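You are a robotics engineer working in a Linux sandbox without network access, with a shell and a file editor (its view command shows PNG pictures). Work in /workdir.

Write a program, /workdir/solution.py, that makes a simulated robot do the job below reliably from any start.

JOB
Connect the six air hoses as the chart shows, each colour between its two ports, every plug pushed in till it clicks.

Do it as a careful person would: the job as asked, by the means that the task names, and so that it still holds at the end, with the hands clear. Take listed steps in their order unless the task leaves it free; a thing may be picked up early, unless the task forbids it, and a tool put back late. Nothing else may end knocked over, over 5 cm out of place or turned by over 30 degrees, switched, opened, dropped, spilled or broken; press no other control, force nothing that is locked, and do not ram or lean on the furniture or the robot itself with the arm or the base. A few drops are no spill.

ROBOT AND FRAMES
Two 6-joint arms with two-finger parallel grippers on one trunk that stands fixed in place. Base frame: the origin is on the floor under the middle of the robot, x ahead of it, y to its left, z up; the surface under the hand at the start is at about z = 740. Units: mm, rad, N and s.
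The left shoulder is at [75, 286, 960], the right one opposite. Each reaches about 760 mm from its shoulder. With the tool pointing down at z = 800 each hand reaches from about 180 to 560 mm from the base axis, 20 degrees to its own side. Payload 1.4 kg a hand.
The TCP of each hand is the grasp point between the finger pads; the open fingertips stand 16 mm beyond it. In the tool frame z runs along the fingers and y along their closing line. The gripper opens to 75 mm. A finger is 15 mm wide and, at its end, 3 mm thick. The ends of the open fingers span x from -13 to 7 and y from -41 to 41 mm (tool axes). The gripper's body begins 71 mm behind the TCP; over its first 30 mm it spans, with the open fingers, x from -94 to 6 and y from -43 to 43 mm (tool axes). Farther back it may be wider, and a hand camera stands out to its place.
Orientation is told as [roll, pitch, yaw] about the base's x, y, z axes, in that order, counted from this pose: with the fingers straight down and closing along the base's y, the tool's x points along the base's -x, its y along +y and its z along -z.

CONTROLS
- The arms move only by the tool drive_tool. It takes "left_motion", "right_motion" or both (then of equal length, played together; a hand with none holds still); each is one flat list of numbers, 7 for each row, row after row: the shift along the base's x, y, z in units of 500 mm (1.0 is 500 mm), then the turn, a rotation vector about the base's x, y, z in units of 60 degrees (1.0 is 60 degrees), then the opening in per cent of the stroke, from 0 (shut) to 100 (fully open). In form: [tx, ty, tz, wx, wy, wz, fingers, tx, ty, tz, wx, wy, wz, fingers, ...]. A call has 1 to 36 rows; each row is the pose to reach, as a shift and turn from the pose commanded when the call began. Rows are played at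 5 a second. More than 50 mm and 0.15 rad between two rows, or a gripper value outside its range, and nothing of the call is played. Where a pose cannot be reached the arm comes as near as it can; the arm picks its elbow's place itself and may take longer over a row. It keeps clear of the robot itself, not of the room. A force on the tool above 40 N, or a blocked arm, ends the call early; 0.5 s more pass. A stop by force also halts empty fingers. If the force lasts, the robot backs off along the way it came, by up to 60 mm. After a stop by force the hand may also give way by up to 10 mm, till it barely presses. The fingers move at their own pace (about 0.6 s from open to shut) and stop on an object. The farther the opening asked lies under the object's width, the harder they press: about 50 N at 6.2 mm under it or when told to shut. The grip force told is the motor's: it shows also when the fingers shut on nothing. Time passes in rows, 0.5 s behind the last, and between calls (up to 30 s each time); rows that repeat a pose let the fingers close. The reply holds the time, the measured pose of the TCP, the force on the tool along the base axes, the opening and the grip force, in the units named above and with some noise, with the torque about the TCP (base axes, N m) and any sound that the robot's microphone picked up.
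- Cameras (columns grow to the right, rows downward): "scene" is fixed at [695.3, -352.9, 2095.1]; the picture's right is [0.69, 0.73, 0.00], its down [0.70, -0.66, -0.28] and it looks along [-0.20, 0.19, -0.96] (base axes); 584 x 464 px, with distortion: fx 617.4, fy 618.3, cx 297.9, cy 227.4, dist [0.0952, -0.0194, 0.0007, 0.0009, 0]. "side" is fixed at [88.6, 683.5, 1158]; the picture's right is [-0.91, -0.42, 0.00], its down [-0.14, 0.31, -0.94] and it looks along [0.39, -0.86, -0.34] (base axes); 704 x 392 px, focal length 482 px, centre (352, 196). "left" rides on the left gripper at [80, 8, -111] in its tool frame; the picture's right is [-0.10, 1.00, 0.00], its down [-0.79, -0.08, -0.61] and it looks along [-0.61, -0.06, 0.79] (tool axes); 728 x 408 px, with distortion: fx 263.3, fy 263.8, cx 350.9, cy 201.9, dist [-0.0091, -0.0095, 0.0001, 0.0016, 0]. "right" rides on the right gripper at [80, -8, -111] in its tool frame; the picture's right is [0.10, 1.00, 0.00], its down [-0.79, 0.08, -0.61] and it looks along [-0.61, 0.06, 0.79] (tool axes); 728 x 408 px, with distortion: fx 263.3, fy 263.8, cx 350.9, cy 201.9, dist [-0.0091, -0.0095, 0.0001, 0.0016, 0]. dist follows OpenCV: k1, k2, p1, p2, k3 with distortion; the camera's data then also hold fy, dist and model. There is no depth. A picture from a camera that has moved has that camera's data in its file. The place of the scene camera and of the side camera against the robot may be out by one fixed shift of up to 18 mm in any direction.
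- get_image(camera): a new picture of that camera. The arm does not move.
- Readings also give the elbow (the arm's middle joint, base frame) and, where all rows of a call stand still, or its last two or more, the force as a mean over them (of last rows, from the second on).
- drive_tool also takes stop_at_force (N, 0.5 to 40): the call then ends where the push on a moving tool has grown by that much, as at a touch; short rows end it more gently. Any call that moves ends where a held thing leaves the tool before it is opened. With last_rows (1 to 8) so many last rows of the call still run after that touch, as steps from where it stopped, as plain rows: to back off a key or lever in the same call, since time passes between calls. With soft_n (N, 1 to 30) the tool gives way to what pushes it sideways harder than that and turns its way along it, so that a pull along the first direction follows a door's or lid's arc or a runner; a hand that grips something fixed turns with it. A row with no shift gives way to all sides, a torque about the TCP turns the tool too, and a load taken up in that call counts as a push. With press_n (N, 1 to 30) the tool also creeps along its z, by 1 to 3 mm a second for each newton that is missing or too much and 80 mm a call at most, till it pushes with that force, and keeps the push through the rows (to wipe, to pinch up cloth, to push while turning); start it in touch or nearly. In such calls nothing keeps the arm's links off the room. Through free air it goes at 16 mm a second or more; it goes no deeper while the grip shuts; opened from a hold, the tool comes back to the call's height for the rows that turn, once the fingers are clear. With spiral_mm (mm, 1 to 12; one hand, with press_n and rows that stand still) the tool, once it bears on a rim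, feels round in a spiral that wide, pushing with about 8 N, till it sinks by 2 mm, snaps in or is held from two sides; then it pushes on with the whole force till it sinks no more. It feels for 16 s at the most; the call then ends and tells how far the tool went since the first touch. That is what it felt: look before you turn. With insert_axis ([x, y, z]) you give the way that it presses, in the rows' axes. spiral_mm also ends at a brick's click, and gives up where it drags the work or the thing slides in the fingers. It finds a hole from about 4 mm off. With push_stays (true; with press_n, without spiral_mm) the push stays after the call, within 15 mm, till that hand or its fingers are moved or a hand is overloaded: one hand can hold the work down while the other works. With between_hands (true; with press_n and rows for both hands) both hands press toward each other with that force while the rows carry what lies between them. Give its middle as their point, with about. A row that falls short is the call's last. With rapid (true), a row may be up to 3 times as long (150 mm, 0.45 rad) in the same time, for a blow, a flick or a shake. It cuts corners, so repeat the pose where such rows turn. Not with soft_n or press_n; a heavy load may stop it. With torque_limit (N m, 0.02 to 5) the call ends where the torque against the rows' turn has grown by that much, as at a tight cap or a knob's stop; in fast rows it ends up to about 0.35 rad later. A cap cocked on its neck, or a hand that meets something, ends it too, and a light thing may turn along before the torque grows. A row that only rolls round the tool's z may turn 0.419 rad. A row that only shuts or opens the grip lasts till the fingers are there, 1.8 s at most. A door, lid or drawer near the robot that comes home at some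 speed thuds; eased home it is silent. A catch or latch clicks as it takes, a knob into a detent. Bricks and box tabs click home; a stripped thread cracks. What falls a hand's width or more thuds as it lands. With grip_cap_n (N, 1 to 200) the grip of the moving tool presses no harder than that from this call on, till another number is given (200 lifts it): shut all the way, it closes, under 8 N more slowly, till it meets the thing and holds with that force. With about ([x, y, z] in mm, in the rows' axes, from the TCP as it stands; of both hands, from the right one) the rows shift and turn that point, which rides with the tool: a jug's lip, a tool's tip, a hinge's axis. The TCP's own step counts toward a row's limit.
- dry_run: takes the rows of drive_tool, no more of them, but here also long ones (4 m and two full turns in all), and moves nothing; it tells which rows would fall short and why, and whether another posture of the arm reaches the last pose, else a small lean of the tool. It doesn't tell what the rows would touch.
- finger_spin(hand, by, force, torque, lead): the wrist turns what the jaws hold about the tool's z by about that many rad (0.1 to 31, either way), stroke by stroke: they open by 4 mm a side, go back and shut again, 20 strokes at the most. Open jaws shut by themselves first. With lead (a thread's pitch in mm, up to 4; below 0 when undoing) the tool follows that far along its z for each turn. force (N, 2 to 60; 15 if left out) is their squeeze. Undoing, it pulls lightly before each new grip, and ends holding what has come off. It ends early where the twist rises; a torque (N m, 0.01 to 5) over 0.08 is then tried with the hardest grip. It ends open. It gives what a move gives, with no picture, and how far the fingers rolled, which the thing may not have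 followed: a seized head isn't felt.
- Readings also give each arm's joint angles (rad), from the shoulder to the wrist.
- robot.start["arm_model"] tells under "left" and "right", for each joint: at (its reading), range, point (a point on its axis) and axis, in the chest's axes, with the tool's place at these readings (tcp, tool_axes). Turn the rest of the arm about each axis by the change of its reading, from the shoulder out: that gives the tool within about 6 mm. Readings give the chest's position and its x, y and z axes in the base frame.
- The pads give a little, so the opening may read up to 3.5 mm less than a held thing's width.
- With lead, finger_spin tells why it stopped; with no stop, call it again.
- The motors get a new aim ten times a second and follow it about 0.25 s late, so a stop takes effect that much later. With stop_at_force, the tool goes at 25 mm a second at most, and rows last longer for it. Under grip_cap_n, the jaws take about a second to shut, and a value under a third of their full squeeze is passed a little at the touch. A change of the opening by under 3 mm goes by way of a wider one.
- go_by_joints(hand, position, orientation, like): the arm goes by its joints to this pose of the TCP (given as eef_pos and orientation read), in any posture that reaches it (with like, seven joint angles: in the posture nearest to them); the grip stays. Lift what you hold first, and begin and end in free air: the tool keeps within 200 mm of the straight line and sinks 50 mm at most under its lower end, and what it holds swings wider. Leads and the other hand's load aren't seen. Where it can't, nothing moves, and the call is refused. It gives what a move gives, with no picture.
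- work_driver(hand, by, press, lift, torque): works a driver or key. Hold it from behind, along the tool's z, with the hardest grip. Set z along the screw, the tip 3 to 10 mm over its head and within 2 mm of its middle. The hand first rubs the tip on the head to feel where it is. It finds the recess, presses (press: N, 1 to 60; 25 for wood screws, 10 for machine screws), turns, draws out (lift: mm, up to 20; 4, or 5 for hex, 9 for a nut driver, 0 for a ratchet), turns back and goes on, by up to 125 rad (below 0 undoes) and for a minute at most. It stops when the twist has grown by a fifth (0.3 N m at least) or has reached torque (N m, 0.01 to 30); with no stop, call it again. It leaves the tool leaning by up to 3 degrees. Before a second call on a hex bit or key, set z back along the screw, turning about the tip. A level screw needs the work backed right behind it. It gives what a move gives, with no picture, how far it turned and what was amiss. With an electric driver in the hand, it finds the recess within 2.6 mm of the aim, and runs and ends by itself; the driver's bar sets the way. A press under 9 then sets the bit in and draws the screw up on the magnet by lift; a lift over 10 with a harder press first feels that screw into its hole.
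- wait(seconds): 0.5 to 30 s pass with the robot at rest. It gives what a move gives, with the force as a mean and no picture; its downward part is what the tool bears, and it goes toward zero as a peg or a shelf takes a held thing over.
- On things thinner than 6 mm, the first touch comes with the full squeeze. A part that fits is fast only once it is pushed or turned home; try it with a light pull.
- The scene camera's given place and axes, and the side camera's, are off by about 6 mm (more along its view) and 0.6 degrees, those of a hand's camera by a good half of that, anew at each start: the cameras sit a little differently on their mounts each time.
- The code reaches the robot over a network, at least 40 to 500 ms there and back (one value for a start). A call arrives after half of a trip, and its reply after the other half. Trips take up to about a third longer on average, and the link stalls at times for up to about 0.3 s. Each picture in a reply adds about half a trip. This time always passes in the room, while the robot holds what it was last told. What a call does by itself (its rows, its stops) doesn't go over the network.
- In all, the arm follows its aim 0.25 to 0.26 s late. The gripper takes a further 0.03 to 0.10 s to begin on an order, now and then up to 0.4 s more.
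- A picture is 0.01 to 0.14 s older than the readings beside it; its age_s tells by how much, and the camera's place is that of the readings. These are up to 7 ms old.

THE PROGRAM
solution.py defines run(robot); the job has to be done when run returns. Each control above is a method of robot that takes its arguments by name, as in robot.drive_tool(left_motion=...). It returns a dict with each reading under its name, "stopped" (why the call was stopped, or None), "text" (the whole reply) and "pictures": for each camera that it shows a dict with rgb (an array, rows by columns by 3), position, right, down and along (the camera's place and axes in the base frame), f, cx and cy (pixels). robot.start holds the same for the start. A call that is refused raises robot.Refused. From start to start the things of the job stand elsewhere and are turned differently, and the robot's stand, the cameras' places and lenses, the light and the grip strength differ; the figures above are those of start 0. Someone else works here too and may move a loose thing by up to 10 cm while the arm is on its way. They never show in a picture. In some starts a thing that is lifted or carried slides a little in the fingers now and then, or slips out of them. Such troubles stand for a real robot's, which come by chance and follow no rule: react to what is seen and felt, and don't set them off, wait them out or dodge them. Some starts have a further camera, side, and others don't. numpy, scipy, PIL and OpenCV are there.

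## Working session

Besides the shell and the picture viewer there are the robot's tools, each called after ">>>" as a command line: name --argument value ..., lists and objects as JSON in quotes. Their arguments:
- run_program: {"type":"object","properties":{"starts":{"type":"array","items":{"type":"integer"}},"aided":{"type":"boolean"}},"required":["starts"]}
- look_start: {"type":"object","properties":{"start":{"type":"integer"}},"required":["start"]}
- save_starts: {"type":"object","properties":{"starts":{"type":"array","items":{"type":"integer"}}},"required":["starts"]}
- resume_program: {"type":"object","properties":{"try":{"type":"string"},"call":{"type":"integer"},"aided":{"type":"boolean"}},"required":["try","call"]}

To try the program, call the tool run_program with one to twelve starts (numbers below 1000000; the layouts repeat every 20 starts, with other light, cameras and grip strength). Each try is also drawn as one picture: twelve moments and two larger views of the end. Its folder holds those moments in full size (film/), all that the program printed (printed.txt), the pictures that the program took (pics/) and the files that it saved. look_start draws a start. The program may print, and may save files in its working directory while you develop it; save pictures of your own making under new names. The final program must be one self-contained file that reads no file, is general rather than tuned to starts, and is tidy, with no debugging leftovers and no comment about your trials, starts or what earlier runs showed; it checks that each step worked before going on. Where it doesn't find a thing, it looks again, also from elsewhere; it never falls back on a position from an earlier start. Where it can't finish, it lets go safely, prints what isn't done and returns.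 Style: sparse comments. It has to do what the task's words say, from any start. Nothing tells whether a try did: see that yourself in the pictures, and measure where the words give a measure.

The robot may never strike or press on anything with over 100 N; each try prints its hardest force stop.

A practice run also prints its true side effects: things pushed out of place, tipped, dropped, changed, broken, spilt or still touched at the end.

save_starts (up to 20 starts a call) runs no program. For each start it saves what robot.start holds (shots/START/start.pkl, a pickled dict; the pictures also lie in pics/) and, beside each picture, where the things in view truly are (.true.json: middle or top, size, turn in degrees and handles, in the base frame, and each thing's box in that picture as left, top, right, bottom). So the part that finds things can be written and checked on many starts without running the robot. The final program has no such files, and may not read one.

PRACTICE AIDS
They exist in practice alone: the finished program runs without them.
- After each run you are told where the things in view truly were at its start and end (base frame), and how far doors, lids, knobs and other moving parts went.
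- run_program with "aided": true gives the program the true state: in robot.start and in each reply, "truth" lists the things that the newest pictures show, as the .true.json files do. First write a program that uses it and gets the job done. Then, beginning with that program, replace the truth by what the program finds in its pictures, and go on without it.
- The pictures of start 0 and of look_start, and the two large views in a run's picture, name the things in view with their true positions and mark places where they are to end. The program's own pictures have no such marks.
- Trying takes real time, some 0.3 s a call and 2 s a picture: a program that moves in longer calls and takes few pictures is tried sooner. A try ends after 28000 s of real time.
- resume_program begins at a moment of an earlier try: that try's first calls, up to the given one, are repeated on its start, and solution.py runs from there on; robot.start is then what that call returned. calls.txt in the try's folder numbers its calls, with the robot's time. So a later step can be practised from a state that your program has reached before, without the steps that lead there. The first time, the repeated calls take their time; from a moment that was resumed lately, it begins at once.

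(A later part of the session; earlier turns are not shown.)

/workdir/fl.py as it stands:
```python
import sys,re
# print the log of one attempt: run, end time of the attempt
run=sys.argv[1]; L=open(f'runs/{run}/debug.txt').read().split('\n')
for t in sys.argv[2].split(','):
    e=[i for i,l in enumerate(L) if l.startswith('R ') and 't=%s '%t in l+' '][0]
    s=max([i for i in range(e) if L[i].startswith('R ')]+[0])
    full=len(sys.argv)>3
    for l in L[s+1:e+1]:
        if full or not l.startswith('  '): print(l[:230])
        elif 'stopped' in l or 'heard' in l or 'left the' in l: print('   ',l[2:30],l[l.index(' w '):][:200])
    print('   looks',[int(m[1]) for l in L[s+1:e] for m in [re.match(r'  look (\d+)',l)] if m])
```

>>> run_program --starts '[20,21,22,23,24,25,30,32,33,35,36,37]' --aided true

```text
start 20: the program ran to its end; ended at 710 s after 434 calls; force stops 0; side effects: none; picture: runs/009_start20/film.png
truly, at the start (base frame, mm): red air hose middle [322.0, 211.0, 744.0]; red hose plug middle [418.0, 152.0, 747.0], turned -104.0 degrees; red hose plug middle [434.0, 220.0, 747.0], turned -104.0 degrees; blue air hose middle [301.0, 8.0, 745.0]; blue hose plug middle [398.0, -40.0, 759.0], turned -95.0 degrees; blue hose plug middle [415.0, 42.0, 747.0], turned -89.0 degrees; black air hose middle [391.0, -68.0, 749.0]; black hose plug middle [484.0, -34.0, 749.0], turned 96.0 degrees; black hose plug middle [471.0, -1.0, 747.0], turned 141.0 degrees; blue air hose middle [359.0, -74.0, 747.0]; blue hose plug middle [463.0, -109.0, 747.0], turned -127.0 degrees; blue hose plug middle [432.0, -156.0, 747.0], turned -120.0 degrees; black air hose middle [293.0, -281.0, 744.0]; black hose plug middle [393.0, -232.0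, 747.0], turned -80.0 degrees; black hose plug middle [402.0, -285.0, 747.0], turned -75.0 degrees; yellow air hose middle [282.0, -355.0, 745.0]
truly, at the end (base frame, mm): red air hose middle [441.0, 99.0, 766.0]; red hose plug middle [534.0, -9.0, 784.0], turned -93.0 degrees; red hose plug middle [534.0, 200.0, 785.0], turned -89.0 degrees; blue air hose middle [437.0, 44.0, 764.0]; blue hose plug middle [534.0, -46.0, 785.0], turned -91.0 degrees; blue hose plug middle [534.0, 135.0, 785.0], turned -89.0 degrees; black air hose middle [448.0, -50.0, 770.0]; black hose plug middle [534.0, 54.0, 785.0], turned 93.0 degrees; black hose plug middle [534.0, -83.0, 785.0], turned 92.0 degrees; blue air hose middle [443.0, -211.0, 771.0]; blue hose plug middle [534.0, -118.0, 785.0], turned -91.0 degrees; blue hose plug middle [534.0, -334.0, 785.0], turned -93.0 degrees; black air hose middle [429.0, -204.0, 772.0]; black hose plug middle [534.0, -154.0, 785.0], turned -90.0 degrees; black hose plug middle [534.0, -255.0, 784.0], turned -90.0 degrees; yellow air hose middle [440.0, -296.0, 767.0]

start 21: the program ran to its end; ended at 1100 s after 600 calls; force stops 1, the hardest at 40 N; side effects: none; picture: runs/009_start21/film.png
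truly, at the start (base frame, mm): red air hose middle [393.0, 273.0, 744.0]; red hose plug middle [497.0, 231.0, 747.0], turned -94.0 degrees; red hose plug middle [502.0, 301.0, 747.0], turned -94.0 degrees; blue air hose middle [304.0, 109.0, 744.0]; blue hose plug middle [415.0, 89.0, 747.0], turned -82.0 degrees; blue hose plug middle [405.0, 159.0, 747.0], turned -82.0 degrees; black air hose middle [348.0, -68.0, 744.0]; black hose plug middle [455.0, -82.0, 747.0], turned -80.0 degrees; black hose plug middle [453.0, -38.0, 747.0], turned -91.0 degrees; blue air hose middle [400.0, -24.0, 749.0]; blue hose plug middle [488.0, -72.0, 747.0], turned 74.0 degrees; blue hose plug middle [461.0, -106.0, 759.0], turned 26.0 degrees; black air hose middle [344.0, -232.0, 746.0]; black hose plug middle [439.0, -174.0, 747.0], turned -76.0 degrees; black hose plug middle [454.0, -228.0, 748.0], turned -71.0 degrees; yellow air hose middle [409.0, -284.0, 750.0]
truly, at the end (base frame, mm): red air hose middle [439.0, 146.0, 772.0]; red hose plug middle [534.0, 41.0, 785.0], turned -92.0 degrees; red hose plug middle [534.0, 250.0, 785.0], turned -88.0 degrees; blue air hose middle [436.0, 95.0, 768.0]; blue hose plug middle [534.0, 4.0, 785.0], turned -91.0 degrees; blue hose plug middle [534.0, 185.0, 785.0], turned -90.0 degrees; black air hose middle [431.0, 38.0, 772.0]; black hose plug middle [534.0, -32.0, 785.0], turned -90.0 degrees; black hose plug middle [534.0, 105.0, 785.0], turned -90.0 degrees; blue air hose middle [437.0, -179.0, 775.0]; blue hose plug middle [533.0, -284.0, 785.0], turned 87.0 degrees; blue hose plug middle [530.0, -70.0, 785.0], turned 95.0 degrees; black air hose middle [429.0, -156.0, 772.0]; black hose plug middle [534.0, -104.0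, 785.0], turned -90.0 degrees; black hose plug middle [534.0, -205.0, 785.0], turned -90.0 degrees; yellow air hose middle [439.0, -244.0, 779.0]

start 22: the program ran to its end; ended at 924 s after 553 calls; force stops 0; side effects: none; picture: runs/009_start22/film.png
truly, at the start (base frame, mm): red air hose middle [302.0, 236.0, 747.0]; red hose plug middle [389.0, 166.0, 753.0], turned -112.0 degrees; red hose plug middle [409.0, 219.0, 748.0], turned -117.0 degrees; blue air hose middle [391.0, 239.0, 744.0]; blue hose plug middle [500.0, 209.0, 747.0], turned -87.0 degrees; blue hose plug middle [495.0, 280.0, 747.0], turned -89.0 degrees; black air hose middle [378.0, 127.0, 744.0]; black hose plug middle [468.0, 61.0, 747.0], turned -108.0 degrees; black hose plug middle [490.0, 127.0, 747.0], turned -108.0 degrees; blue air hose middle [347.0, -27.0, 744.0]; blue hose plug middle [457.0, -6.0, 747.0], turned -98.0 degrees; blue hose plug middle [448.0, -76.0, 747.0], turned -98.0 degrees; black air hose middle [390.0, -148.0, 744.0]; black hose plug middle [498.0, -120.0, 747.0], turned -94.0 degrees; black hose plug middle [494.0, -189.0, 747.0], turned -94.0 degrees; yellow air hose middle [298.0, -273.0, 744.0]
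truly, at the end (base frame, mm): red air hose middle [438.0, 191.0, 779.0]; red hose plug middle [533.0, 90.0, 785.0], turned -90.0 degrees; red hose plug middle [533.0, 299.0, 785.0], turned -87.0 degrees; blue air hose middle [443.0, 162.0, 770.0]; blue hose plug middle [534.0, 55.0, 786.0], turned -93.0 degrees; blue hose plug middle [534.0, 235.0, 786.0], turned -89.0 degrees; black air hose middle [431.0, 86.0, 769.0]; black hose plug middle [534.0, 18.0, 785.0], turned -90.0 degrees; black hose plug middle [534.0, 155.0, 785.0], turned -90.0 degrees; blue air hose middle [439.0, -122.0, 775.0]; blue hose plug middle [533.0, -19.0, 784.0], turned -88.0 degrees; blue hose plug middle [533.0, -234.0, 785.0], turned -93.0 degrees; black air hose middle [430.0, -105.0, 765.0]; black hose plug middle [534.0, -54.0, 785.0], turned -91.0 degrees; black hose plug middle [534.0, -155.0, 785.0], turned -90.0 degrees; yellow air hose middle [439.0, -194.0, 772.0]

start 23: the program ran to its end; ended at 1076 s after 639 calls; force stops 0; side effects: none; picture: runs/009_start23/film.png
truly, at the start (base frame, mm): red air hose middle [302.0, 180.0, 744.0]; red hose plug middle [416.0, 192.0, 747.0], turned -68.0 degrees; red hose plug middle [383.0, 254.0, 747.0], turned -68.0 degrees; blue air hose middle [304.0, 61.0, 744.0]; blue hose plug middle [409.0, 34.0, 747.0], turned -85.0 degrees; blue hose plug middle [411.0, 103.0, 747.0], turned -85.0 degrees; black air hose middle [304.0, -39.0, 744.0]; black hose plug middle [411.0, -71.0, 747.0], turned -88.0 degrees; black hose plug middle [409.0, -1.0, 747.0], turned -88.0 degrees; blue air hose middle [287.0, -178.0, 744.0]; blue hose plug middle [396.0, -151.0, 747.0], turned -94.0 degrees; blue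 hose plug middle [391.0, -220.0, 747.0], turned -94.0 degrees; black air hose middle [263.0, -276.0, 744.0]; black hose plug middle [374.0, -258.0, 747.0], turned -99.0 degrees; black hose plug middle [363.0, -327.0, 747.0], turned -99.0 degrees; yellow air hose middle [332.0, -424.0, 744.0]
truly, at the end (base frame, mm): red air hose middle [389.0, 96.0, 773.0]; red hose plug middle [484.0, -10.0, 785.0], turned -91.0 degrees; red hose plug middle [484.0, 200.0, 785.0], turned -89.0 degrees; blue air hose middle [384.0, 44.0, 774.0]; blue hose plug middle [484.0, -46.0, 785.0], turned -91.0 degrees; blue hose plug middle [483.0, 134.0, 785.0], turned -88.0 degrees; black air hose middle [382.0, -14.0, 767.0]; black hose plug middle [484.0, -82.0, 785.0], turned -90.0 degrees; black hose plug middle [484.0, 55.0, 785.0], turned -90.0 degrees; blue air hose middle [391.0, -221.0, 768.0]; blue hose plug middle [484.0, -118.0, 785.0], turned -89.0 degrees; blue hose plug middle [481.0, -334.0, 785.0], turned -92.0 degrees; black air hose middle [383.0, -234.0, 774.0]; black hose plug middle [483.0, -155.0, 785.0], turned -87.0 degrees; black hose plug middle [407.0, -344.0, 752.0], turned -159.0 degrees; yellow air hose middle [389.0, -286.0, 772.0]
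Not done: no black plug is in port SHUT.

start 24: the program did not end by itself; ended at 101 s after 75 calls; force stops 1, the hardest at 40 N; side effects: none; picture: runs/009_start24/film.png
truly, at the start (base frame, mm): red air hose middle [334.0, 248.0, 744.0]; red hose plug middle [444.0, 226.0, 747.0], turned -83.0 degrees; red hose plug middle [436.0, 295.0, 747.0], turned -83.0 degrees; blue air hose middle [337.0, 127.0, 744.0]; blue hose plug middle [444.0, 96.0, 747.0], turned -88.0 degrees; blue hose plug middle [442.0, 166.0, 747.0], turned -88.0 degrees; black air hose middle [306.0, -6.0, 744.0]; black hose plug middle [415.0, -32.0, 747.0], turned -86.0 degrees; black hose plug middle [410.0, 37.0, 747.0], turned -86.0 degrees; blue air hose middle [342.0, -115.0, 744.0]; blue hose plug middle [451.0, -87.0, 747.0], turned -94.0 degrees; blue hose plug middle [447.0, -156.0, 747.0], turned -94.0 degrees; black air hose middle [297.0, -203.0, 744.0]; black hose plug middle [409.0, -196.0, 747.0], turned -105.0 degrees; black hose plug middle [391.0, -264.0, 747.0], turned -105.0 degrees; yellow air hose middle [333.0, -332.0, 744.0]
truly, at the end (base frame, mm): red air hose middle [313.0, 215.0, 744.0]; red hose plug middle [428.0, 204.0, 747.0], turned -80.0 degrees; red hose plug middle [406.0, 269.0, 747.0], turned -81.0 degrees; blue air hose middle [337.0, 127.0, 744.0]; blue hose plug middle [444.0, 96.0, 747.0], turned -88.0 degrees; blue hose plug middle [442.0, 166.0, 747.0], turned -88.0 degrees; black air hose middle [306.0, -6.0, 744.0]; black hose plug middle [415.0, -32.0, 747.0], turned -86.0 degrees; black hose plug middle [410.0, 37.0, 747.0], turned -86.0 degrees; blue air hose middle [342.0, -115.0, 744.0];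 blue hose plug middle [451.0, -87.0, 747.0], turned -94.0 degrees; blue hose plug middle [447.0, -156.0, 747.0], turned -94.0 degrees; black air hose middle [297.0, -203.0, 744.0]; black hose plug middle [409.0, -196.0, 747.0], turned -105.0 degrees; black hose plug middle [391.0, -264.0, 747.0], turned -105.0 degrees; yellow air hose middle [333.0, -332.0, 744.0]

start 25: the simulator could not run this start; take another

start 30: the program ran to its end; ended at 1007 s after 585 calls; force stops 0; side effects: none; picture: runs/009_start30/film.png
truly, at the start (base frame, mm): red air hose middle [329.0, 425.0, 744.0]; red hose plug middle [411.0, 350.0, 747.0], turned -114.0 degrees; red hose plug middle [440.0, 414.0, 747.0], turned -114.0 degrees; blue air hose middle [390.0, 264.0, 744.0]; blue hose plug middle [499.0, 237.0, 747.0], turned -86.0 degrees; blue hose plug middle [494.0, 306.0, 747.0], turned -86.0 degrees; black air hose middle [375.0, 148.0, 744.0]; black hose plug middle [484.0, 122.0, 747.0], turned -85.0 degrees; black hose plug middle [478.0, 192.0, 747.0], turned -85.0 degrees; blue air hose middle [333.0, 18.0, 744.0]; blue hose plug middle [428.0, 84.0, 747.0], turned -72.0 degrees; blue hose plug middle [442.0, 12.0, 747.0], turned -73.0 degrees; black air hose middle [243.0, 6.0, 744.0]; black hose plug middle [355.0, 2.0, 748.0], turned -108.0 degrees; black hose plug middle [334.0, -60.0, 747.0], turned -109.0 degrees; yellow air hose middle [352.0, -265.0, 744.0]
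truly, at the end (base frame, mm): red air hose middle [440.0, 285.0, 778.0]; red hose plug middle [534.0, 190.0, 785.0], turned -90.0 degrees; red hose plug middle [534.0, 399.0, 785.0], turned -87.0 degrees; blue air hose middle [438.0, 260.0, 775.0]; blue hose plug middle [534.0, 155.0, 785.0], turned -93.0 degrees; blue hose plug middle [534.0, 335.0, 785.0], turned -90.0 degrees; black air hose middle [431.0, 186.0, 769.0]; black hose plug middle [534.0, 118.0, 785.0], turned -90.0 degrees; black hose plug middle [534.0, 255.0, 785.0], turned -90.0 degrees; blue air hose middle [442.0, -26.0, 766.0]; blue hose plug middle [534.0, 82.0, 785.0], turned -89.0 degrees; blue hose plug middle [534.0, -134.0, 784.0], turned -93.0 degrees; black air hose middle [429.0, -7.0, 770.0]; black hose plug middle [534.0, 46.0, 785.0], turned -90.0 degrees; black hose plug middle [534.0, -55.0, 784.0], turned -90.0 degrees; yellow air hose middle [440.0, -95.0, 769.0]

start 32: the program did not end by itself; ended at 336 s after 273 calls; force stops 0; side effects: none; picture: runs/009_start32/film.png
truly, at the start (base frame, mm): red air hose middle [310.0, 292.0, 744.0]; red hose plug middle [417.0, 259.0, 747.0], turned -89.0 degrees; red hose plug middle [416.0, 329.0, 747.0], turned -89.0 degrees; blue air hose middle [279.0, 67.0, 749.0]; blue hose plug middle [388.0, 85.0, 748.0], turned -59.0 degrees; blue hose plug middle [349.0, 164.0, 748.0], turned -50.0 degrees; black air hose middle [318.0, 62.0, 747.0]; black hose plug middle [390.0, -26.0, 747.0], turned -125.0 degrees; black hose plug middle [425.0, 35.0, 747.0], turned -123.0 degrees; blue air hose middle [333.0, -122.0, 744.0]; blue hose plug middle [444.0, -100.0, 747.0], turned -97.0 degrees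; blue hose plug middle [435.0, -169.0, 747.0], turned -97.0 degrees; black air hose middle [332.0, -221.0, 744.0]; black hose plug middle [444.0, -207.0, 747.0], turned -101.0 degrees; black hose plug middle [430.0, -276.0, 747.0], turned -101.0 degrees; yellow air hose middle [283.0, -393.0, 744.0]
truly, at the end (base frame, mm): red air hose middle [389.0, 147.0, 778.0]; red hose plug middle [484.0, 40.0, 785.0], turned -92.0 degrees; red hose plug middle [484.0, 250.0, 785.0], turned -89.0 degrees; blue air hose middle [366.0, 37.0, 763.0]; blue hose plug middle [422.0, 142.0, 776.0], turned -10.0 degrees; blue hose plug middle [309.0, 141.0, 748.0], turned 15.0 degrees; black air hose middle [382.0, 36.0, 764.0]; black hose plug middle [484.0, -32.0, 785.0], turned -91.0 degrees; black hose plug middle [484.0, 105.0, 785.0], turned -90.0 degrees; blue air hose middle [364.0, -93.0, 757.0]; blue hose plug middle [484.0, -68.0, 785.0], turned -90.0 degrees; blue hose plug middle [442.0, -178.0, 747.0], turned -115.0 degrees; black air hose middle [317.0, -212.0, 744.0]; black hose plug middle [435.0, -210.0, 747.0], turned -106.0 degrees; black hose plug middle [399.0, -286.0, 747.0], turned -111.0 degrees; yellow air hose middle [390.0, -245.0, 771.0]

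start 33: the program ran to its end; ended at 900 s after 491 calls; force stops 0; side effects: none; picture: runs/009_start33/film.png
truly, at the start (base frame, mm): red air hose middle [360.0, 396.0, 744.0]; red hose plug middle [454.0, 336.0, 747.0], turned -104.0 degrees; red hose plug middle [471.0, 404.0, 747.0], turned -104.0 degrees; blue air hose middle [358.0, 305.0, 744.0]; blue hose plug middle [431.0, 220.0, 747.0], turned -121.0 degrees; blue hose plug middle [467.0, 280.0, 747.0], turned -121.0 degrees; black air hose middle [345.0, 90.0, 744.0]; black hose plug middle [457.0, 92.0, 747.0], turned -71.0 degrees; black hose plug middle [435.0, 158.0, 747.0], turned -71.0 degrees; blue air hose middle [366.0, -13.0, 746.0]; blue hose plug middle [468.0, 27.0, 747.0], turned -85.0 degrees; blue hose plug middle [474.0, -26.0, 747.0], turned -80.0 degrees; black air hose middle [316.0, -72.0, 746.0]; black hose plug middle [419.0, -111.0, 747.0], turned -127.0 degrees; black hose plug middle [394.0, -146.0, 747.0], turned -116.0 degrees; yellow air hose middle [389.0, -283.0, 744.0]
truly, at the end (base frame, mm): red air hose middle [440.0, 235.0, 777.0]; red hose plug middle [534.0, 140.0, 785.0], turned -91.0 degrees; red hose plug middle [534.0, 349.0, 785.0], turned -87.0 degrees; blue air hose middle [437.0, 210.0, 774.0]; blue hose plug middle [534.0, 105.0, 785.0], turned -93.0 degrees; blue hose plug middle [534.0, 285.0, 785.0], turned -90.0 degrees; black air hose middle [431.0, 136.0, 769.0]; black hose plug middle [534.0, 68.0, 785.0], turned -90.0 degrees; black hose plug middle [534.0, 205.0, 785.0], turned -90.0 degrees; blue air hose middle [440.0, -76.0, 773.0]; blue hose plug middle [534.0, 31.0, 785.0], turned -88.0 degrees;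 blue hose plug middle [533.0, -184.0, 785.0], turned -93.0 degrees; black air hose middle [432.0, -70.0, 769.0]; black hose plug middle [534.0, -5.0, 785.0], turned -87.0 degrees; black hose plug middle [533.0, -106.0, 784.0], turned -86.0 degrees; yellow air hose middle [445.0, -126.0, 782.0]

start 35: the program ran to its end; ended at 628 s after 428 calls; force stops 1, the hardest at 40 N; side effects: none; picture: runs/009_start35/film.png
truly, at the start (base frame, mm): red air hose middle [261.0, 312.0, 744.0]; red hose plug middle [363.0, 267.0, 747.0], turned -96.0 degrees; red hose plug middle [370.0, 336.0, 747.0], turned -96.0 degrees; blue air hose middle [305.0, 200.0, 744.0]; blue hose plug middle [401.0, 144.0, 747.0], turned -102.0 degrees; blue hose plug middle [416.0, 212.0, 747.0], turned -102.0 degrees; black air hose middle [341.0, 43.0, 746.0]; black hose plug middle [449.0, 19.0, 747.0], turned -85.0 degrees; black hose plug middle [446.0, 77.0, 747.0], turned -90.0 degrees; blue air hose middle [315.0, 12.0, 744.0]; blue hose plug middle [419.0, 54.0, 747.0], turned -86.0 degrees; blue hose plug middle [424.0, -16.0, 747.0], turned -86.0 degrees; black air hose middle [328.0, -223.0, 746.0]; black hose plug middle [426.0, -168.0, 747.0], turned -78.0 degrees; black hose plug middle [436.0, -225.0, 748.0], turned -72.0 degrees; yellow air hose middle [327.0, -281.0, 746.0]
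truly, at the end (base frame, mm): red air hose middle [388.0, 194.0, 775.0]; red hose plug middle [484.0, 90.0, 785.0], turned -91.0 degrees; red hose plug middle [482.0, 299.0, 785.0], turned -88.0 degrees; blue air hose middle [385.0, 145.0, 771.0]; blue hose plug middle [484.0, 54.0, 785.0], turned -91.0 degrees; blue hose plug middle [484.0, 235.0, 785.0], turned -89.0 degrees; black air hose middle [381.0, 87.0, 768.0]; black hose plug middle [484.0, 18.0, 785.0], turned -91.0 degrees; black hose plug middle [484.0, 155.0, 785.0], turned -90.0 degrees; blue air hose middle [390.0, -128.0, 774.0]; blue hose plug middle [484.0, -19.0, 785.0], turned -88.0 degrees; blue hose plug middle [484.0, -235.0, 785.0], turned -91.0 degrees; black air hose middle [379.0, -105.0, 772.0]; black hose plug middle [484.0, -155.0, 785.0], turned 90.0 degrees; black hose plug middle [483.0, -54.0, 784.0], turned 91.0 degrees; yellow air hose middle [390.0, -196.0, 770.0]

start 36: the program ran to its end; ended at 785 s after 490 calls; force stops 0; side effects: none; picture: runs/009_start36/film.png
truly, at the start (base frame, mm): red air hose middle [266.0, 159.0, 743.0]; red hose plug middle [376.0, 141.0, 747.0], turned -81.0 degrees; red hose plug middle [365.0, 210.0, 747.0], turned -81.0 degrees; blue air hose middle [346.0, 116.0, 745.0]; blue hose plug middle [459.0, 110.0, 747.0], turned -75.0 degrees; blue hose plug middle [439.0, 177.0, 747.0], turned -75.0 degrees; black air hose middle [377.0, 10.0, 744.0]; black hose plug middle [488.0, -2.0, 747.0], turned -78.0 degrees; black hose plug middle [474.0, 67.0, 747.0], turned -78.0 degrees; blue air hose middle [336.0, -154.0, 744.0]; blue hose plug middle [433.0, -96.0, 747.0], turned -77.0 degrees; blue hose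 plug middle [448.0, -164.0, 747.0], turned -77.0 degrees; black air hose middle [360.0, -241.0, 744.0]; black hose plug middle [470.0, -217.0, 747.0], turned -96.0 degrees; black hose plug middle [463.0, -286.0, 747.0], turned -96.0 degrees; yellow air hose middle [360.0, -360.0, 744.0]
truly, at the end (base frame, mm): red air hose middle [437.0, 145.0, 773.0]; red hose plug middle [532.0, 41.0, 785.0], turned -92.0 degrees; red hose plug middle [532.0, 249.0, 785.0], turned -87.0 degrees; blue air hose middle [434.0, 96.0, 773.0]; blue hose plug middle [534.0, 5.0, 784.0], turned -92.0 degrees; blue hose plug middle [534.0, 184.0, 785.0], turned -88.0 degrees; black air hose middle [432.0, 37.0, 768.0]; black hose plug middle [534.0, -32.0, 785.0], turned -90.0 degrees; black hose plug middle [534.0, 105.0, 785.0], turned -90.0 degrees; blue air hose middle [441.0, -176.0, 770.0]; blue hose plug middle [534.0, -68.0, 785.0], turned -89.0 degrees; blue hose plug middle [534.0, -285.0, 785.0], turned -91.0 degrees; black air hose middle [434.0, -177.0, 768.0]; black hose plug middle [534.0, -105.0, 785.0], turned -87.0 degrees; black hose plug middle [534.0, -205.0, 785.0], turned -90.0 degrees; yellow air hose middle [443.0, -228.0, 775.0]

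start 37: the program ran to its end; ended at 1103 s after 674 calls; force stops 1, the hardest at 40 N; side effects: none; picture: runs/009_start37/film.png
truly, at the start (base frame, mm): red air hose middle [280.0, 291.0, 744.0]; red hose plug middle [391.0, 308.0, 747.0], turned -63.0 degrees; red hose plug middle [360.0, 370.0, 747.0], turned -64.0 degrees; blue air hose middle [317.0, 171.0, 744.0]; blue hose plug middle [429.0, 167.0, 747.0], turned -74.0 degrees; blue hose plug middle [410.0, 234.0, 747.0], turned -74.0 degrees; black air hose middle [320.0, 61.0, 744.0]; black hose plug middle [421.0, 13.0, 747.0], turned -97.0 degrees; black hose plug middle [430.0, 82.0, 747.0], turned -97.0 degrees; blue air hose middle [293.0, -49.0, 744.0]; blue hose plug middle [402.0, -23.0, 747.0], turned -95.0 degrees; blue hose plug middle [396.0, -93.0, 747.0], turned -95.0 degrees; black air hose middle [296.0, -160.0, 744.0]; black hose plug middle [403.0, -125.0, 747.0], turned -90.0 degrees; black hose plug middle [403.0, -195.0, 747.0], turned -90.0 degrees; yellow air hose middle [316.0, -313.0, 744.0]
truly, at the end (base frame, mm): red air hose middle [389.0, 196.0, 774.0]; red hose plug middle [484.0, 90.0, 785.0], turned -91.0 degrees; red hose plug middle [484.0, 300.0, 785.0], turned -89.0 degrees; blue air hose middle [385.0, 145.0, 769.0]; blue hose plug middle [484.0, 55.0, 785.0], turned -92.0 degrees; blue hose plug middle [484.0, 234.0, 785.0], turned -88.0 degrees; black air hose middle [382.0, 87.0, 765.0]; black hose plug middle [484.0, 18.0, 785.0], turned -90.0 degrees; black hose plug middle [484.0, 155.0, 785.0], turned -90.0 degrees; blue air hose middle [390.0, -125.0, 769.0]; blue hose plug middle [484.0, -19.0, 785.0], turned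 -88.0 degrees; blue hose plug middle [482.0, -234.0, 784.0], turned -92.0 degrees; black air hose middle [383.0, -145.0, 768.0]; black hose plug middle [484.0, -55.0, 785.0], turned -86.0 degrees; black hose plug middle [470.0, -227.0, 753.0], turned -108.0 degrees; yellow air hose middle [388.0, -184.0, 775.0]
Not done: no black plug is in port SHUT.
```

```bash
cd /workdir; cat > rl.sh <<'EOF'
for d in runs/$1_start*; do echo -n "${d#runs/}: "; grep "^R " $d/debug.txt 2>/dev/null | awk '{ if ($2=="later"||$2=="unseen") printf "[%s %s %s] ", $2, $4, ($2=="later"?$NF:""); else if ($2=="bare"||$2=="still"||$2=="stands") printf "[%s %s] ", $2, $NF; else { t=$0; sub(/.*t=/,"",t); printf "%s%s:%s%s%s%s ", ($6=="move"?"mv-":""), $2, $5, (index($0,"MISSED")?"?":index($0,"FAILED")?"!":""), (index($0,"POP")?"POP":""), (index($0,"FAILED")||$6=="move"?"@" t+0:"") } }'; echo; done
EOF
bash rl.sh 009; for s in 24 32; do tail -5 runs/009_start$s/debug.txt | cut -c1-300; tail -20 runs/009_start$s/printed.txt; ls runs/009_start$s; done
```

```text
009_start20: AIR:0.0 P:0.0 OUT:5.8 mv-A:9.8@193 A:5.8 [later 'B', 10.0] FEED:0.6 V:0.0 OPEN:0.0 C:0.0 [later 'D', 9.9] IN:3.8 B:6.9 D:0.6 SHUT:3.8 
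009_start21: AIR:0.0 P:0.6 A:5.8 mv-OUT:6.9@227 OUT:0.0 [later 'B', 6.4] [later 'V', 6.7] C:2.5 OPEN:6.5?@421 OPEN:11.8?@461 mv-OPEN:17.6@514 OPEN:0.0 D:0.0 SHUT:4.0?@655 mv-SHUT:11.2@723 SHUT:0.0 IN:0.0 B:0.0 FEED:6.4 V:18.3!@1022 V:0.0 
009_start22: AIR:0.3 mv-P:11.9@116 P:1.9 A:0.0 mv-OUT:8.5@248 mv-OUT:11.7@285 OUT:2.1 B:1.0 IN:0.7 FEED:0.0 V:0.0 C:0.0 mv-OPEN:9.1@635 OPEN:8.3 SHUT:0.0 D:5.0?@764 mv-D:9.1@805 [bare V] D:4.2 V:0.0POP 
009_start23: AIR:0.0!@130 OUT:0.0 A:1.5 B:0.0 IN:0.0 FEED:0.0 V:2.7 C:0.0 OPEN:2.6 [later 'D', 7.3] AIR:0.0 P:5.7 D:6.4 SHUT:2.9!@760 SHUT:1.2?@789 SHUT:1.0!@826 mv-SHUT:21.9@871 mv-SHUT:13.9@919 mv-SHUT:27.3@963 SHUT:19.1?@996 mv-SHUT:24.0@1047 
009_start24: AIR:0.0!@94 
009_start25: AIR:0.0 P:0.0 [later 'A', 7.7] IN:0.0 B:0.4 FEED:0.0 V:0.0 C:0.0 
009_start30: AIR:0.0 P:4.9!@170 P:2.3 OUT:0.1 A:1.9 B:0.0 IN:0.1 FEED:0.0 V:2.7 C:0.0 OPEN:4.1 [later 'D', 20.7] mv-D:9.9@766 D:0.0 mv-SHUT:13.1@874 mv-SHUT:16.0@920 SHUT:6.2 
009_start32: AIR:0.0 P:3.6 [later 'A', 7.8] B:0.0 mv-IN:10.2@197 IN:-0.0 FEED:0.0 V:0.1 C:0.3 
009_start33: AIR:0.0 P:0.6 OUT:0.0 A:1.5 B:0.0 IN:0.8 FEED:0.0 V:3.6 C:0.2 OPEN:5.4 D:3.2?@577 D:7.4?@615 mv-SHUT:9.6@669 D:-0.0 SHUT:10.5?@755 mv-SHUT:16.6@807 SHUT:6.7 
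009_start35: AIR:0.0?@72 OUT:0.0 A:0.1 B:0.0 IN:-0.0 FEED:0.0 V:0.7 OPEN:0.2 C:0.5 [later 'D', 8.5] P:0.2 AIR:0.0 D:7.3 SHUT:0.1 
009_start36: AIR:0.0 P:1.6 OUT:0.0 mv-A:8.8@188 A:10.1?@221 A:9.5!@312 A:1.8 IN:1.5 B:8.7 FEED:0.0 V:0.6 C:0.0 OPEN:0.8 SHUT:0.8 D:9.8 
009_start37: AIR:0.0!@84 OUT:0.0 A:0.0 IN:1.4 B:0.0 FEED:0.0 V:0.6 C:0.1 OPEN:9.0?@378 OPEN:3.1 D:2.1 SHUT:3.3?@505 mv-SHUT:9.6@547 mv-SHUT:16.0@596 mv-SHUT:28.6@642 mv-SHUT:26.4POP@697 [bare FEED] mv-FEED:14.2@771 FEED:0.0 mv-SHUT:26.0@862 AIR:0.1 P:5.5 SHUT:40.5?@996 SHUT:28.0?@1017 mv-SHUT:34.4@1074 
  look 26 call 71 left marks 34 tcp [-227.77  241.28  175.53] [ 0.2  -0.46  0.19] slack [ 0.19  0.26 -0.35] [ 0.04 -0.04  0.04] cpu 0.2
  drive call 72 t=99.2 left at [-230.29   96.16  176.4 ] [ 0.13 -0.04 -0.01] lag [ 2.36 -0.63 -1.4 ] [-0.13  0.03  0.02] F [-2.4  3.1 -0.5] w 0.0 41.5 {'opening': 0, 'step': 48}  
  look 27 call 73 left marks 24 tcp [-230.59   95.57  176.88] [-0.02 -0.13 -0.13] slack [0.05 0.14 0.12] [-0.03 -0.02 -0.07] cpu 0.2
  drive call 74 t=100.6 left at [-131.37  121.94  160.5 ] [ 0.03 -0.01  0.16] lag [ 1.34 -1.48 -0.49] [-0.03  0.   -0.16] F [-3.   2.3 -0.4] w 0.0 41.6 {'opening': 0, 'step': 48}  
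  look 28 call 75 left marks 37 tcp [-130.61  122.67  160.2 ] [ 0.12 -0.14  0.48] slack [ 0.24  0.43 -0.33] [-0.01 -0.11  0.09] cpu 0.1
calls.txt
debug.txt
film
film.png
pics
printed.txt
solution.py
  look 89 call 269 right marks 18 tcp [-229.46    0.62  173.04] [-0.3   0.64  0.73] slack [ 0.04  0.01 -1.72] [-0.17  0.23 -0.01] cpu 0.1
  drive call 270 t=334.6 right at [-227.96 -145.14  175.09] [-0.1   0.13 -0.06] lag [-0.08 -1.19 -0.43] [ 0.14 -0.06  0.06] F [ 1.5  1.1 -0.8] w 0.0 34.4 {'opening': 0, 'step': 48}  
  look 90 call 271 right marks 20 tcp [-227.62 -145.1   175.22] [ 0.02 -0.01 -0.13] slack [-0.05 -0.07 -1.48] [-0.03  0.14 -0.14] cpu 0.1
  drive call 272 t=336.0 right at [-130.61 -119.01  159.69] [ 0.02 -0.08 -0.07] lag [ 0.56 -2.35  0.39] [-0.03  0.15  0.06] F [-3.  -1.1 -1.2] w 0.0 34.3 {'opening': 0, 'step': 48}  
  look 91 call 273 right marks 27 tcp [-130.43 -117.26  161.37] [ 0.13 -0.32  0.08] slack [-0.27  1.04  0.25] [ 0.06 -0.05 -0.01] cpu 0.1
calls.txt
debug.txt
film
film.png
pics
printed.txt
solution.py
```

```bash
cd /workdir && dmesg 2>/dev/null | tail -5; cat /sys/fs/cgroup/memory.events 2>/dev/null; ls runs/009_start24/pics | head -5; ls runs/009_start23/pics | wc -l; python fl.py 009_start24 94 full | tail -22 | cut -c1-330; python fl.py 009_start37 84 | cut -c1-250;  python fl.py 009_start23 130 | cut -c1-250; python fl.py 009_start35 72 | cut -c1-250
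```

```text
000_left.json
000_left.png
000_right.json
000_right.png
000_scene.json
432
  drive call 52 t=67.8 left at [-53.86 300.09  54.99] [  0.09 -27.84   0.12] lag [ 1.11 -0.08 -0.23] [-0.07 -0.16 -0.16] F [-3.2 -0.1  0.7] w 12.3 57.0 {'step': 25}  
  look 23 call 53 left marks 14 tcp [-54.53 299.94  55.97] [ -0.06 -27.76   0.28] slack [-0.44 -0.72 -0.29] [ 0.03 -0.04 -0.17] cpu 0.1
  drive call 54 t=69.2 left at [-45.34 300.05  54.82] [  0.03 -27.99  -0.11] lag [ 0.61 -0.12 -0.52] [-0.11 -0.16 -0.07] F [-2.3  0.   1.2] w 12.3 57.2 {'step': 4}  
  drive call 55 t=70.1 left at [-41.17 300.34  54.44] [  0.15 -27.98  -0.11] lag [ 0.99 -0.48 -0.31] [-0.24 -0.17 -0.02] F [-1.9 -0.3  0.6] w 12.3 57.2 {'step': 3}  
  look 24 call 56 left marks 14 tcp [-40.83 300.23  54.93] [  0.05 -28.2    0.01] slack [-0.58 -0.58 -0.46] [ 0.06 -0.14 -0.18] cpu 0.1
 nose at [-3.55  0.52 -0.21]
  drive call 57 t=73.3 left at [-31.52 300.72  53.08] [  0.05 -26.91  -0.01] lag [31.94 -2.05 15.71] [-0.49 -7.89  0.48] F [-9.   0.6 -2.1] w 12.3 57.0 {'step': 4}  
 entered [ 6.05  0.74 -2.36]
  drive call 58 t=75.9 left at [-25.5  300.89  53.33] [  0.56 -26.15  -0.11] lag [68.62 -3.1  33.46] [ -1.1  -17.42   0.9 ] F [-19.3   0.1   9. ] w 12.3 56.7 {'step': 5}  
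 pushed [11.93  1.07 -2.61] 23 False
  drive call 59 t=77.3 left at [-23.91 301.19  52.42] [  0.67 -26.03  -0.28] lag [82.04 -3.96 40.77] [ -1.34 -20.95   1.18] F [-22.4  -0.5  15.7] w 12.3 57.3 {'step': 5}  
 pushed [13.5   1.31 -3.6 ] 28 False
  drive call 60 t=79.2 left at [-27.96 300.91  50.21] [  0.7  -24.02  -0.38] lag [0. 0. 0.] [0. 0. 0.] F [-0.8 -0.5  5.2] w 12.3 56.6 {'step': 5} stopped in row 4 (left hand): the force on the tool passed its limit at 40 N (the re
  drive call 61 t=80.8 left at [-43.93 299.65  55.49] [ -0.3  -29.99   0.07] lag [-8.    0.36 -1.11] [0.25 1.99 0.07] F [-2.3  0.3 -0.1] w 12.4 56.8 {'step': 12}  
 spot [-98. 308.   7.   0.   0.]
  drive call 62 t=87.6 left at [-103.49  308.31   32.81] [  0.3  -29.84  -0.14] lag [-6.61 -0.34 -2.24] [-0.27  1.83 -0.01] F [-0.6  0.7  0.5] w 12.4 57.0 {'step': 25, 'stop_at_force': 14}  
  drive call 63 t=88.7 left at [-108.97  308.79   19.95] [  0.28 -28.43  -0.13] lag [-7.4  -1.15 -3.05] [-0.51  2.24 -0.01] F [-5.5  0.2 14.3] w 12.4 56.3 {'step': 6.0}  
  drive call 64 t=91.2 left at [-108.39  309.58   20.91] [  0.39 -28.54  -0.01] lag [-8.   -1.95 -4.05] [-0.61  2.35 -0.18] F [0.7 1.4 0.5] w 42.4 0.1 {'opening': 42, 'hold': 1}  
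  drive call 65 t=92.7 left at [-142.1   310.57  138.46] [  0.13 -30.26   0.05] lag [-6.44 -1.01  1.26] [0.21 1.72 0.06] F [-0.4  0.7 -1.6] w 42.4 0.0 {'step': 30}  
  drive call 66 t=93.9 left at [-141.99  309.96  138.84] [  0.37 -30.26   0.16] lag [-6.54 -0.41  0.86] [ 0.01  1.72 -0.17] F [ 0.6  0.7 -1.8] w 0.0 41.2 {'opening': 0, 'hold': 1}  
R AIR l cost 0.0 connect  FAILED t=94 
   looks [0, 1, 2, 3, 4, 5, 6, 7, 8, 9, 10, 11, 12, 13, 14, 15, 16, 17, 18, 19, 20, 21, 22, 23, 24]
 fingers 4 [  75.95   -7.69 -108.59] [  81.6    -8.31 -109.71]
 fingers 4 [  83.5     9.77 -112.82] [  81.84    8.01 -111.56]
 places [np.float64(337.702455257428), np.float64(199.5347052291301), np.float64(47.78225789873365), np.float64(-57.300267434026026), np.float64(-160.22239157038666), np.float64(-322.81565176390814)]
 loose [array([-138.31,  369.24,    7.  ,    0.47,    0.  ,    0.81]), array([-107.47,  306.26,    7.  ,    0.44,    0.  ,    0.75])]
 plan AIR True left part [-138.31  369.24    7.      0.47    0.  ] score 0.81 cost 0.0 met 0.0 hit 0.0 in 0.0 -10 28.0 0 24 0 False entry [0. 0. 0.]
 plan P True left part [-107.47  306.26    7.      0.44    0.  ] score 0.75 cost 0.0 met 0.0 hit 0.0 in 0.0 -10 28.0 0 24 0 False entry [0. 0. 0.]
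 exit [-16.05  -8.15   0.  ]
 refit [-136.38  369.91    7.      0.46    0.  ] 0.79
 refit [-135.97  369.5     7.      0.47    0.  ] 0.57
 short [-0.71 -0.42  0.21]
 width 12.5
 nose [-28.72   0.    26.35]
    drive call 56 t=79.4 left at  w 0.0 38.6 {'step': 25} stopped in row 9 (left hand): the held thing left the tool; the commanded pose is now the  
R AIR l cost 0.0 connect  FAILED t=84 
   looks [0, 1, 2, 3, 4, 5, 6, 7, 8, 9, 10, 11, 12, 13, 14, 15, 16, 17, 18, 19, 20, 21, 22, 23, 24]
 fingers 2 [  78.8    -8.38 -109.12] [  79.31   -8.21 -109.8 ]
 fingers 2 [  79.33    9.73 -111.87] [  79.28    7.32 -111.38]
 places [np.float64(321.87420298595714), np.float64(168.37289423643261), np.float64(63.892475524386896), np.float64(-85.18807388218285), np.float64(-191.43268235459294), np.float64(-331.5071499732892)]
 loose [array([-114.68,  352.72,    7.  ,    0.4 ,    0.  ,    0.88]), array([-81.97, 291.06,   7.  ,   0.35,   0.  ,   0.82])]
 plan AIR True left part [-114.68  352.72    7.      0.4     0.  ] score 0.88 cost 0.0 met 0.0 hit 0.0 in 0.0 -10 28.0 0 24 0 False entry [0. 0. 0.]
 plan P True left part [-81.97 291.06   7.     0.35   0.  ] score 0.82 cost 0.0 met 0.0 hit 0.0 in 0.0 -10 28.0 0 24 0 False entry [0. 0. 0.]
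 exit [-16.57  -7.03   0.  ]
 refit [-114.    352.92    7.      0.38    0.  ] 0.83
 refit [-113.45  353.19    7.      0.38    0.  ] 0.69
 short [-0.72  1.19 -0.16]
 width 12.4
 nose [-28.37   0.    26.08]
 nose at [-3.53 -0.31 -0.35]
 entered [4.92 0.98 0.68]
 nose at [-3.6  -1.16  1.69]
 entered [ 4.69 -0.32  2.47]
 nose at [-3.3  -1.74 -1.32]
 entered [ 4.75  1.43 -2.08]
 nose at [-3.38  1.88  0.79]
 entered [ 4.74  2.96 -0.3 ]
 nose at [-4.13 -3.42 -0.57]
 entered [ 5.26 -1.43  0.8 ]
 spot [-110.  320.    7.    0.    0.]
R AIR l cost 0.0 connect  FAILED t=130 
   looks [0, 1, 2, 3, 4, 5, 6, 7, 8, 9, 10, 11, 12, 13, 14, 15, 16, 17, 18, 19, 20, 21, 22, 23, 24, 25, 26, 27, 28, 29, 30]
 fingers 2 [  81.5    -5.27 -112.3 ] [  80.22   -6.57 -110.06]
 fingers 2 [  74.5     7.64 -105.56] [  79.91    8.72 -111.6 ]
 places [np.float64(301.8411861134047), np.float64(178.4521124358178), np.float64(47.542472056564584), np.float64(19.213297570132745), np.float64(-197.27874029660887), np.float64(-341.0449231585019)]
 loose [array([-127.98,  336.75,    7.  ,   -0.09,    0.  ,    0.84]), array([-135.15,  267.19,    7.  ,   -0.12,    0.  ,    0.83])]
 plan AIR True left part [-127.98  336.75    7.     -0.09    0.  ] score 0.84 cost 0.0 met 0.0 hit 0.0 in 0.0 -10 28.0 0 24 0 False entry [0. 0. 0.]
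 plan P True left part [-135.15  267.19    7.     -0.12    0.  ] score 0.83 cost 0.0 met 0.0 hit 0.0 in 0.0 -10 28.0 0 24 0 False entry [0. 0. 0.]
 exit [-17.92   1.65   0.  ]
 refit [-126.18  336.5     7.     -0.11    0.  ] 0.84
 refit [-126.42  333.97    7.     -0.12    0.  ] 0.65
 short [1.07 0.66 2.01]
    drive call 47 t=67.5 left at  w 15.6 0.0 {'opening': 0, 'hold': 1} stopped in row 1 (left hand): the force on the tool passed its limit at 40 N (the readings 
 width 15.6
R AIR l cost 0.0 connect MISSED FAILED t=72 
   looks [0, 1, 2, 3, 4, 5, 6, 7, 8, 9, 10, 11, 12, 13, 14, 15, 16, 17, 18, 19, 20]
```

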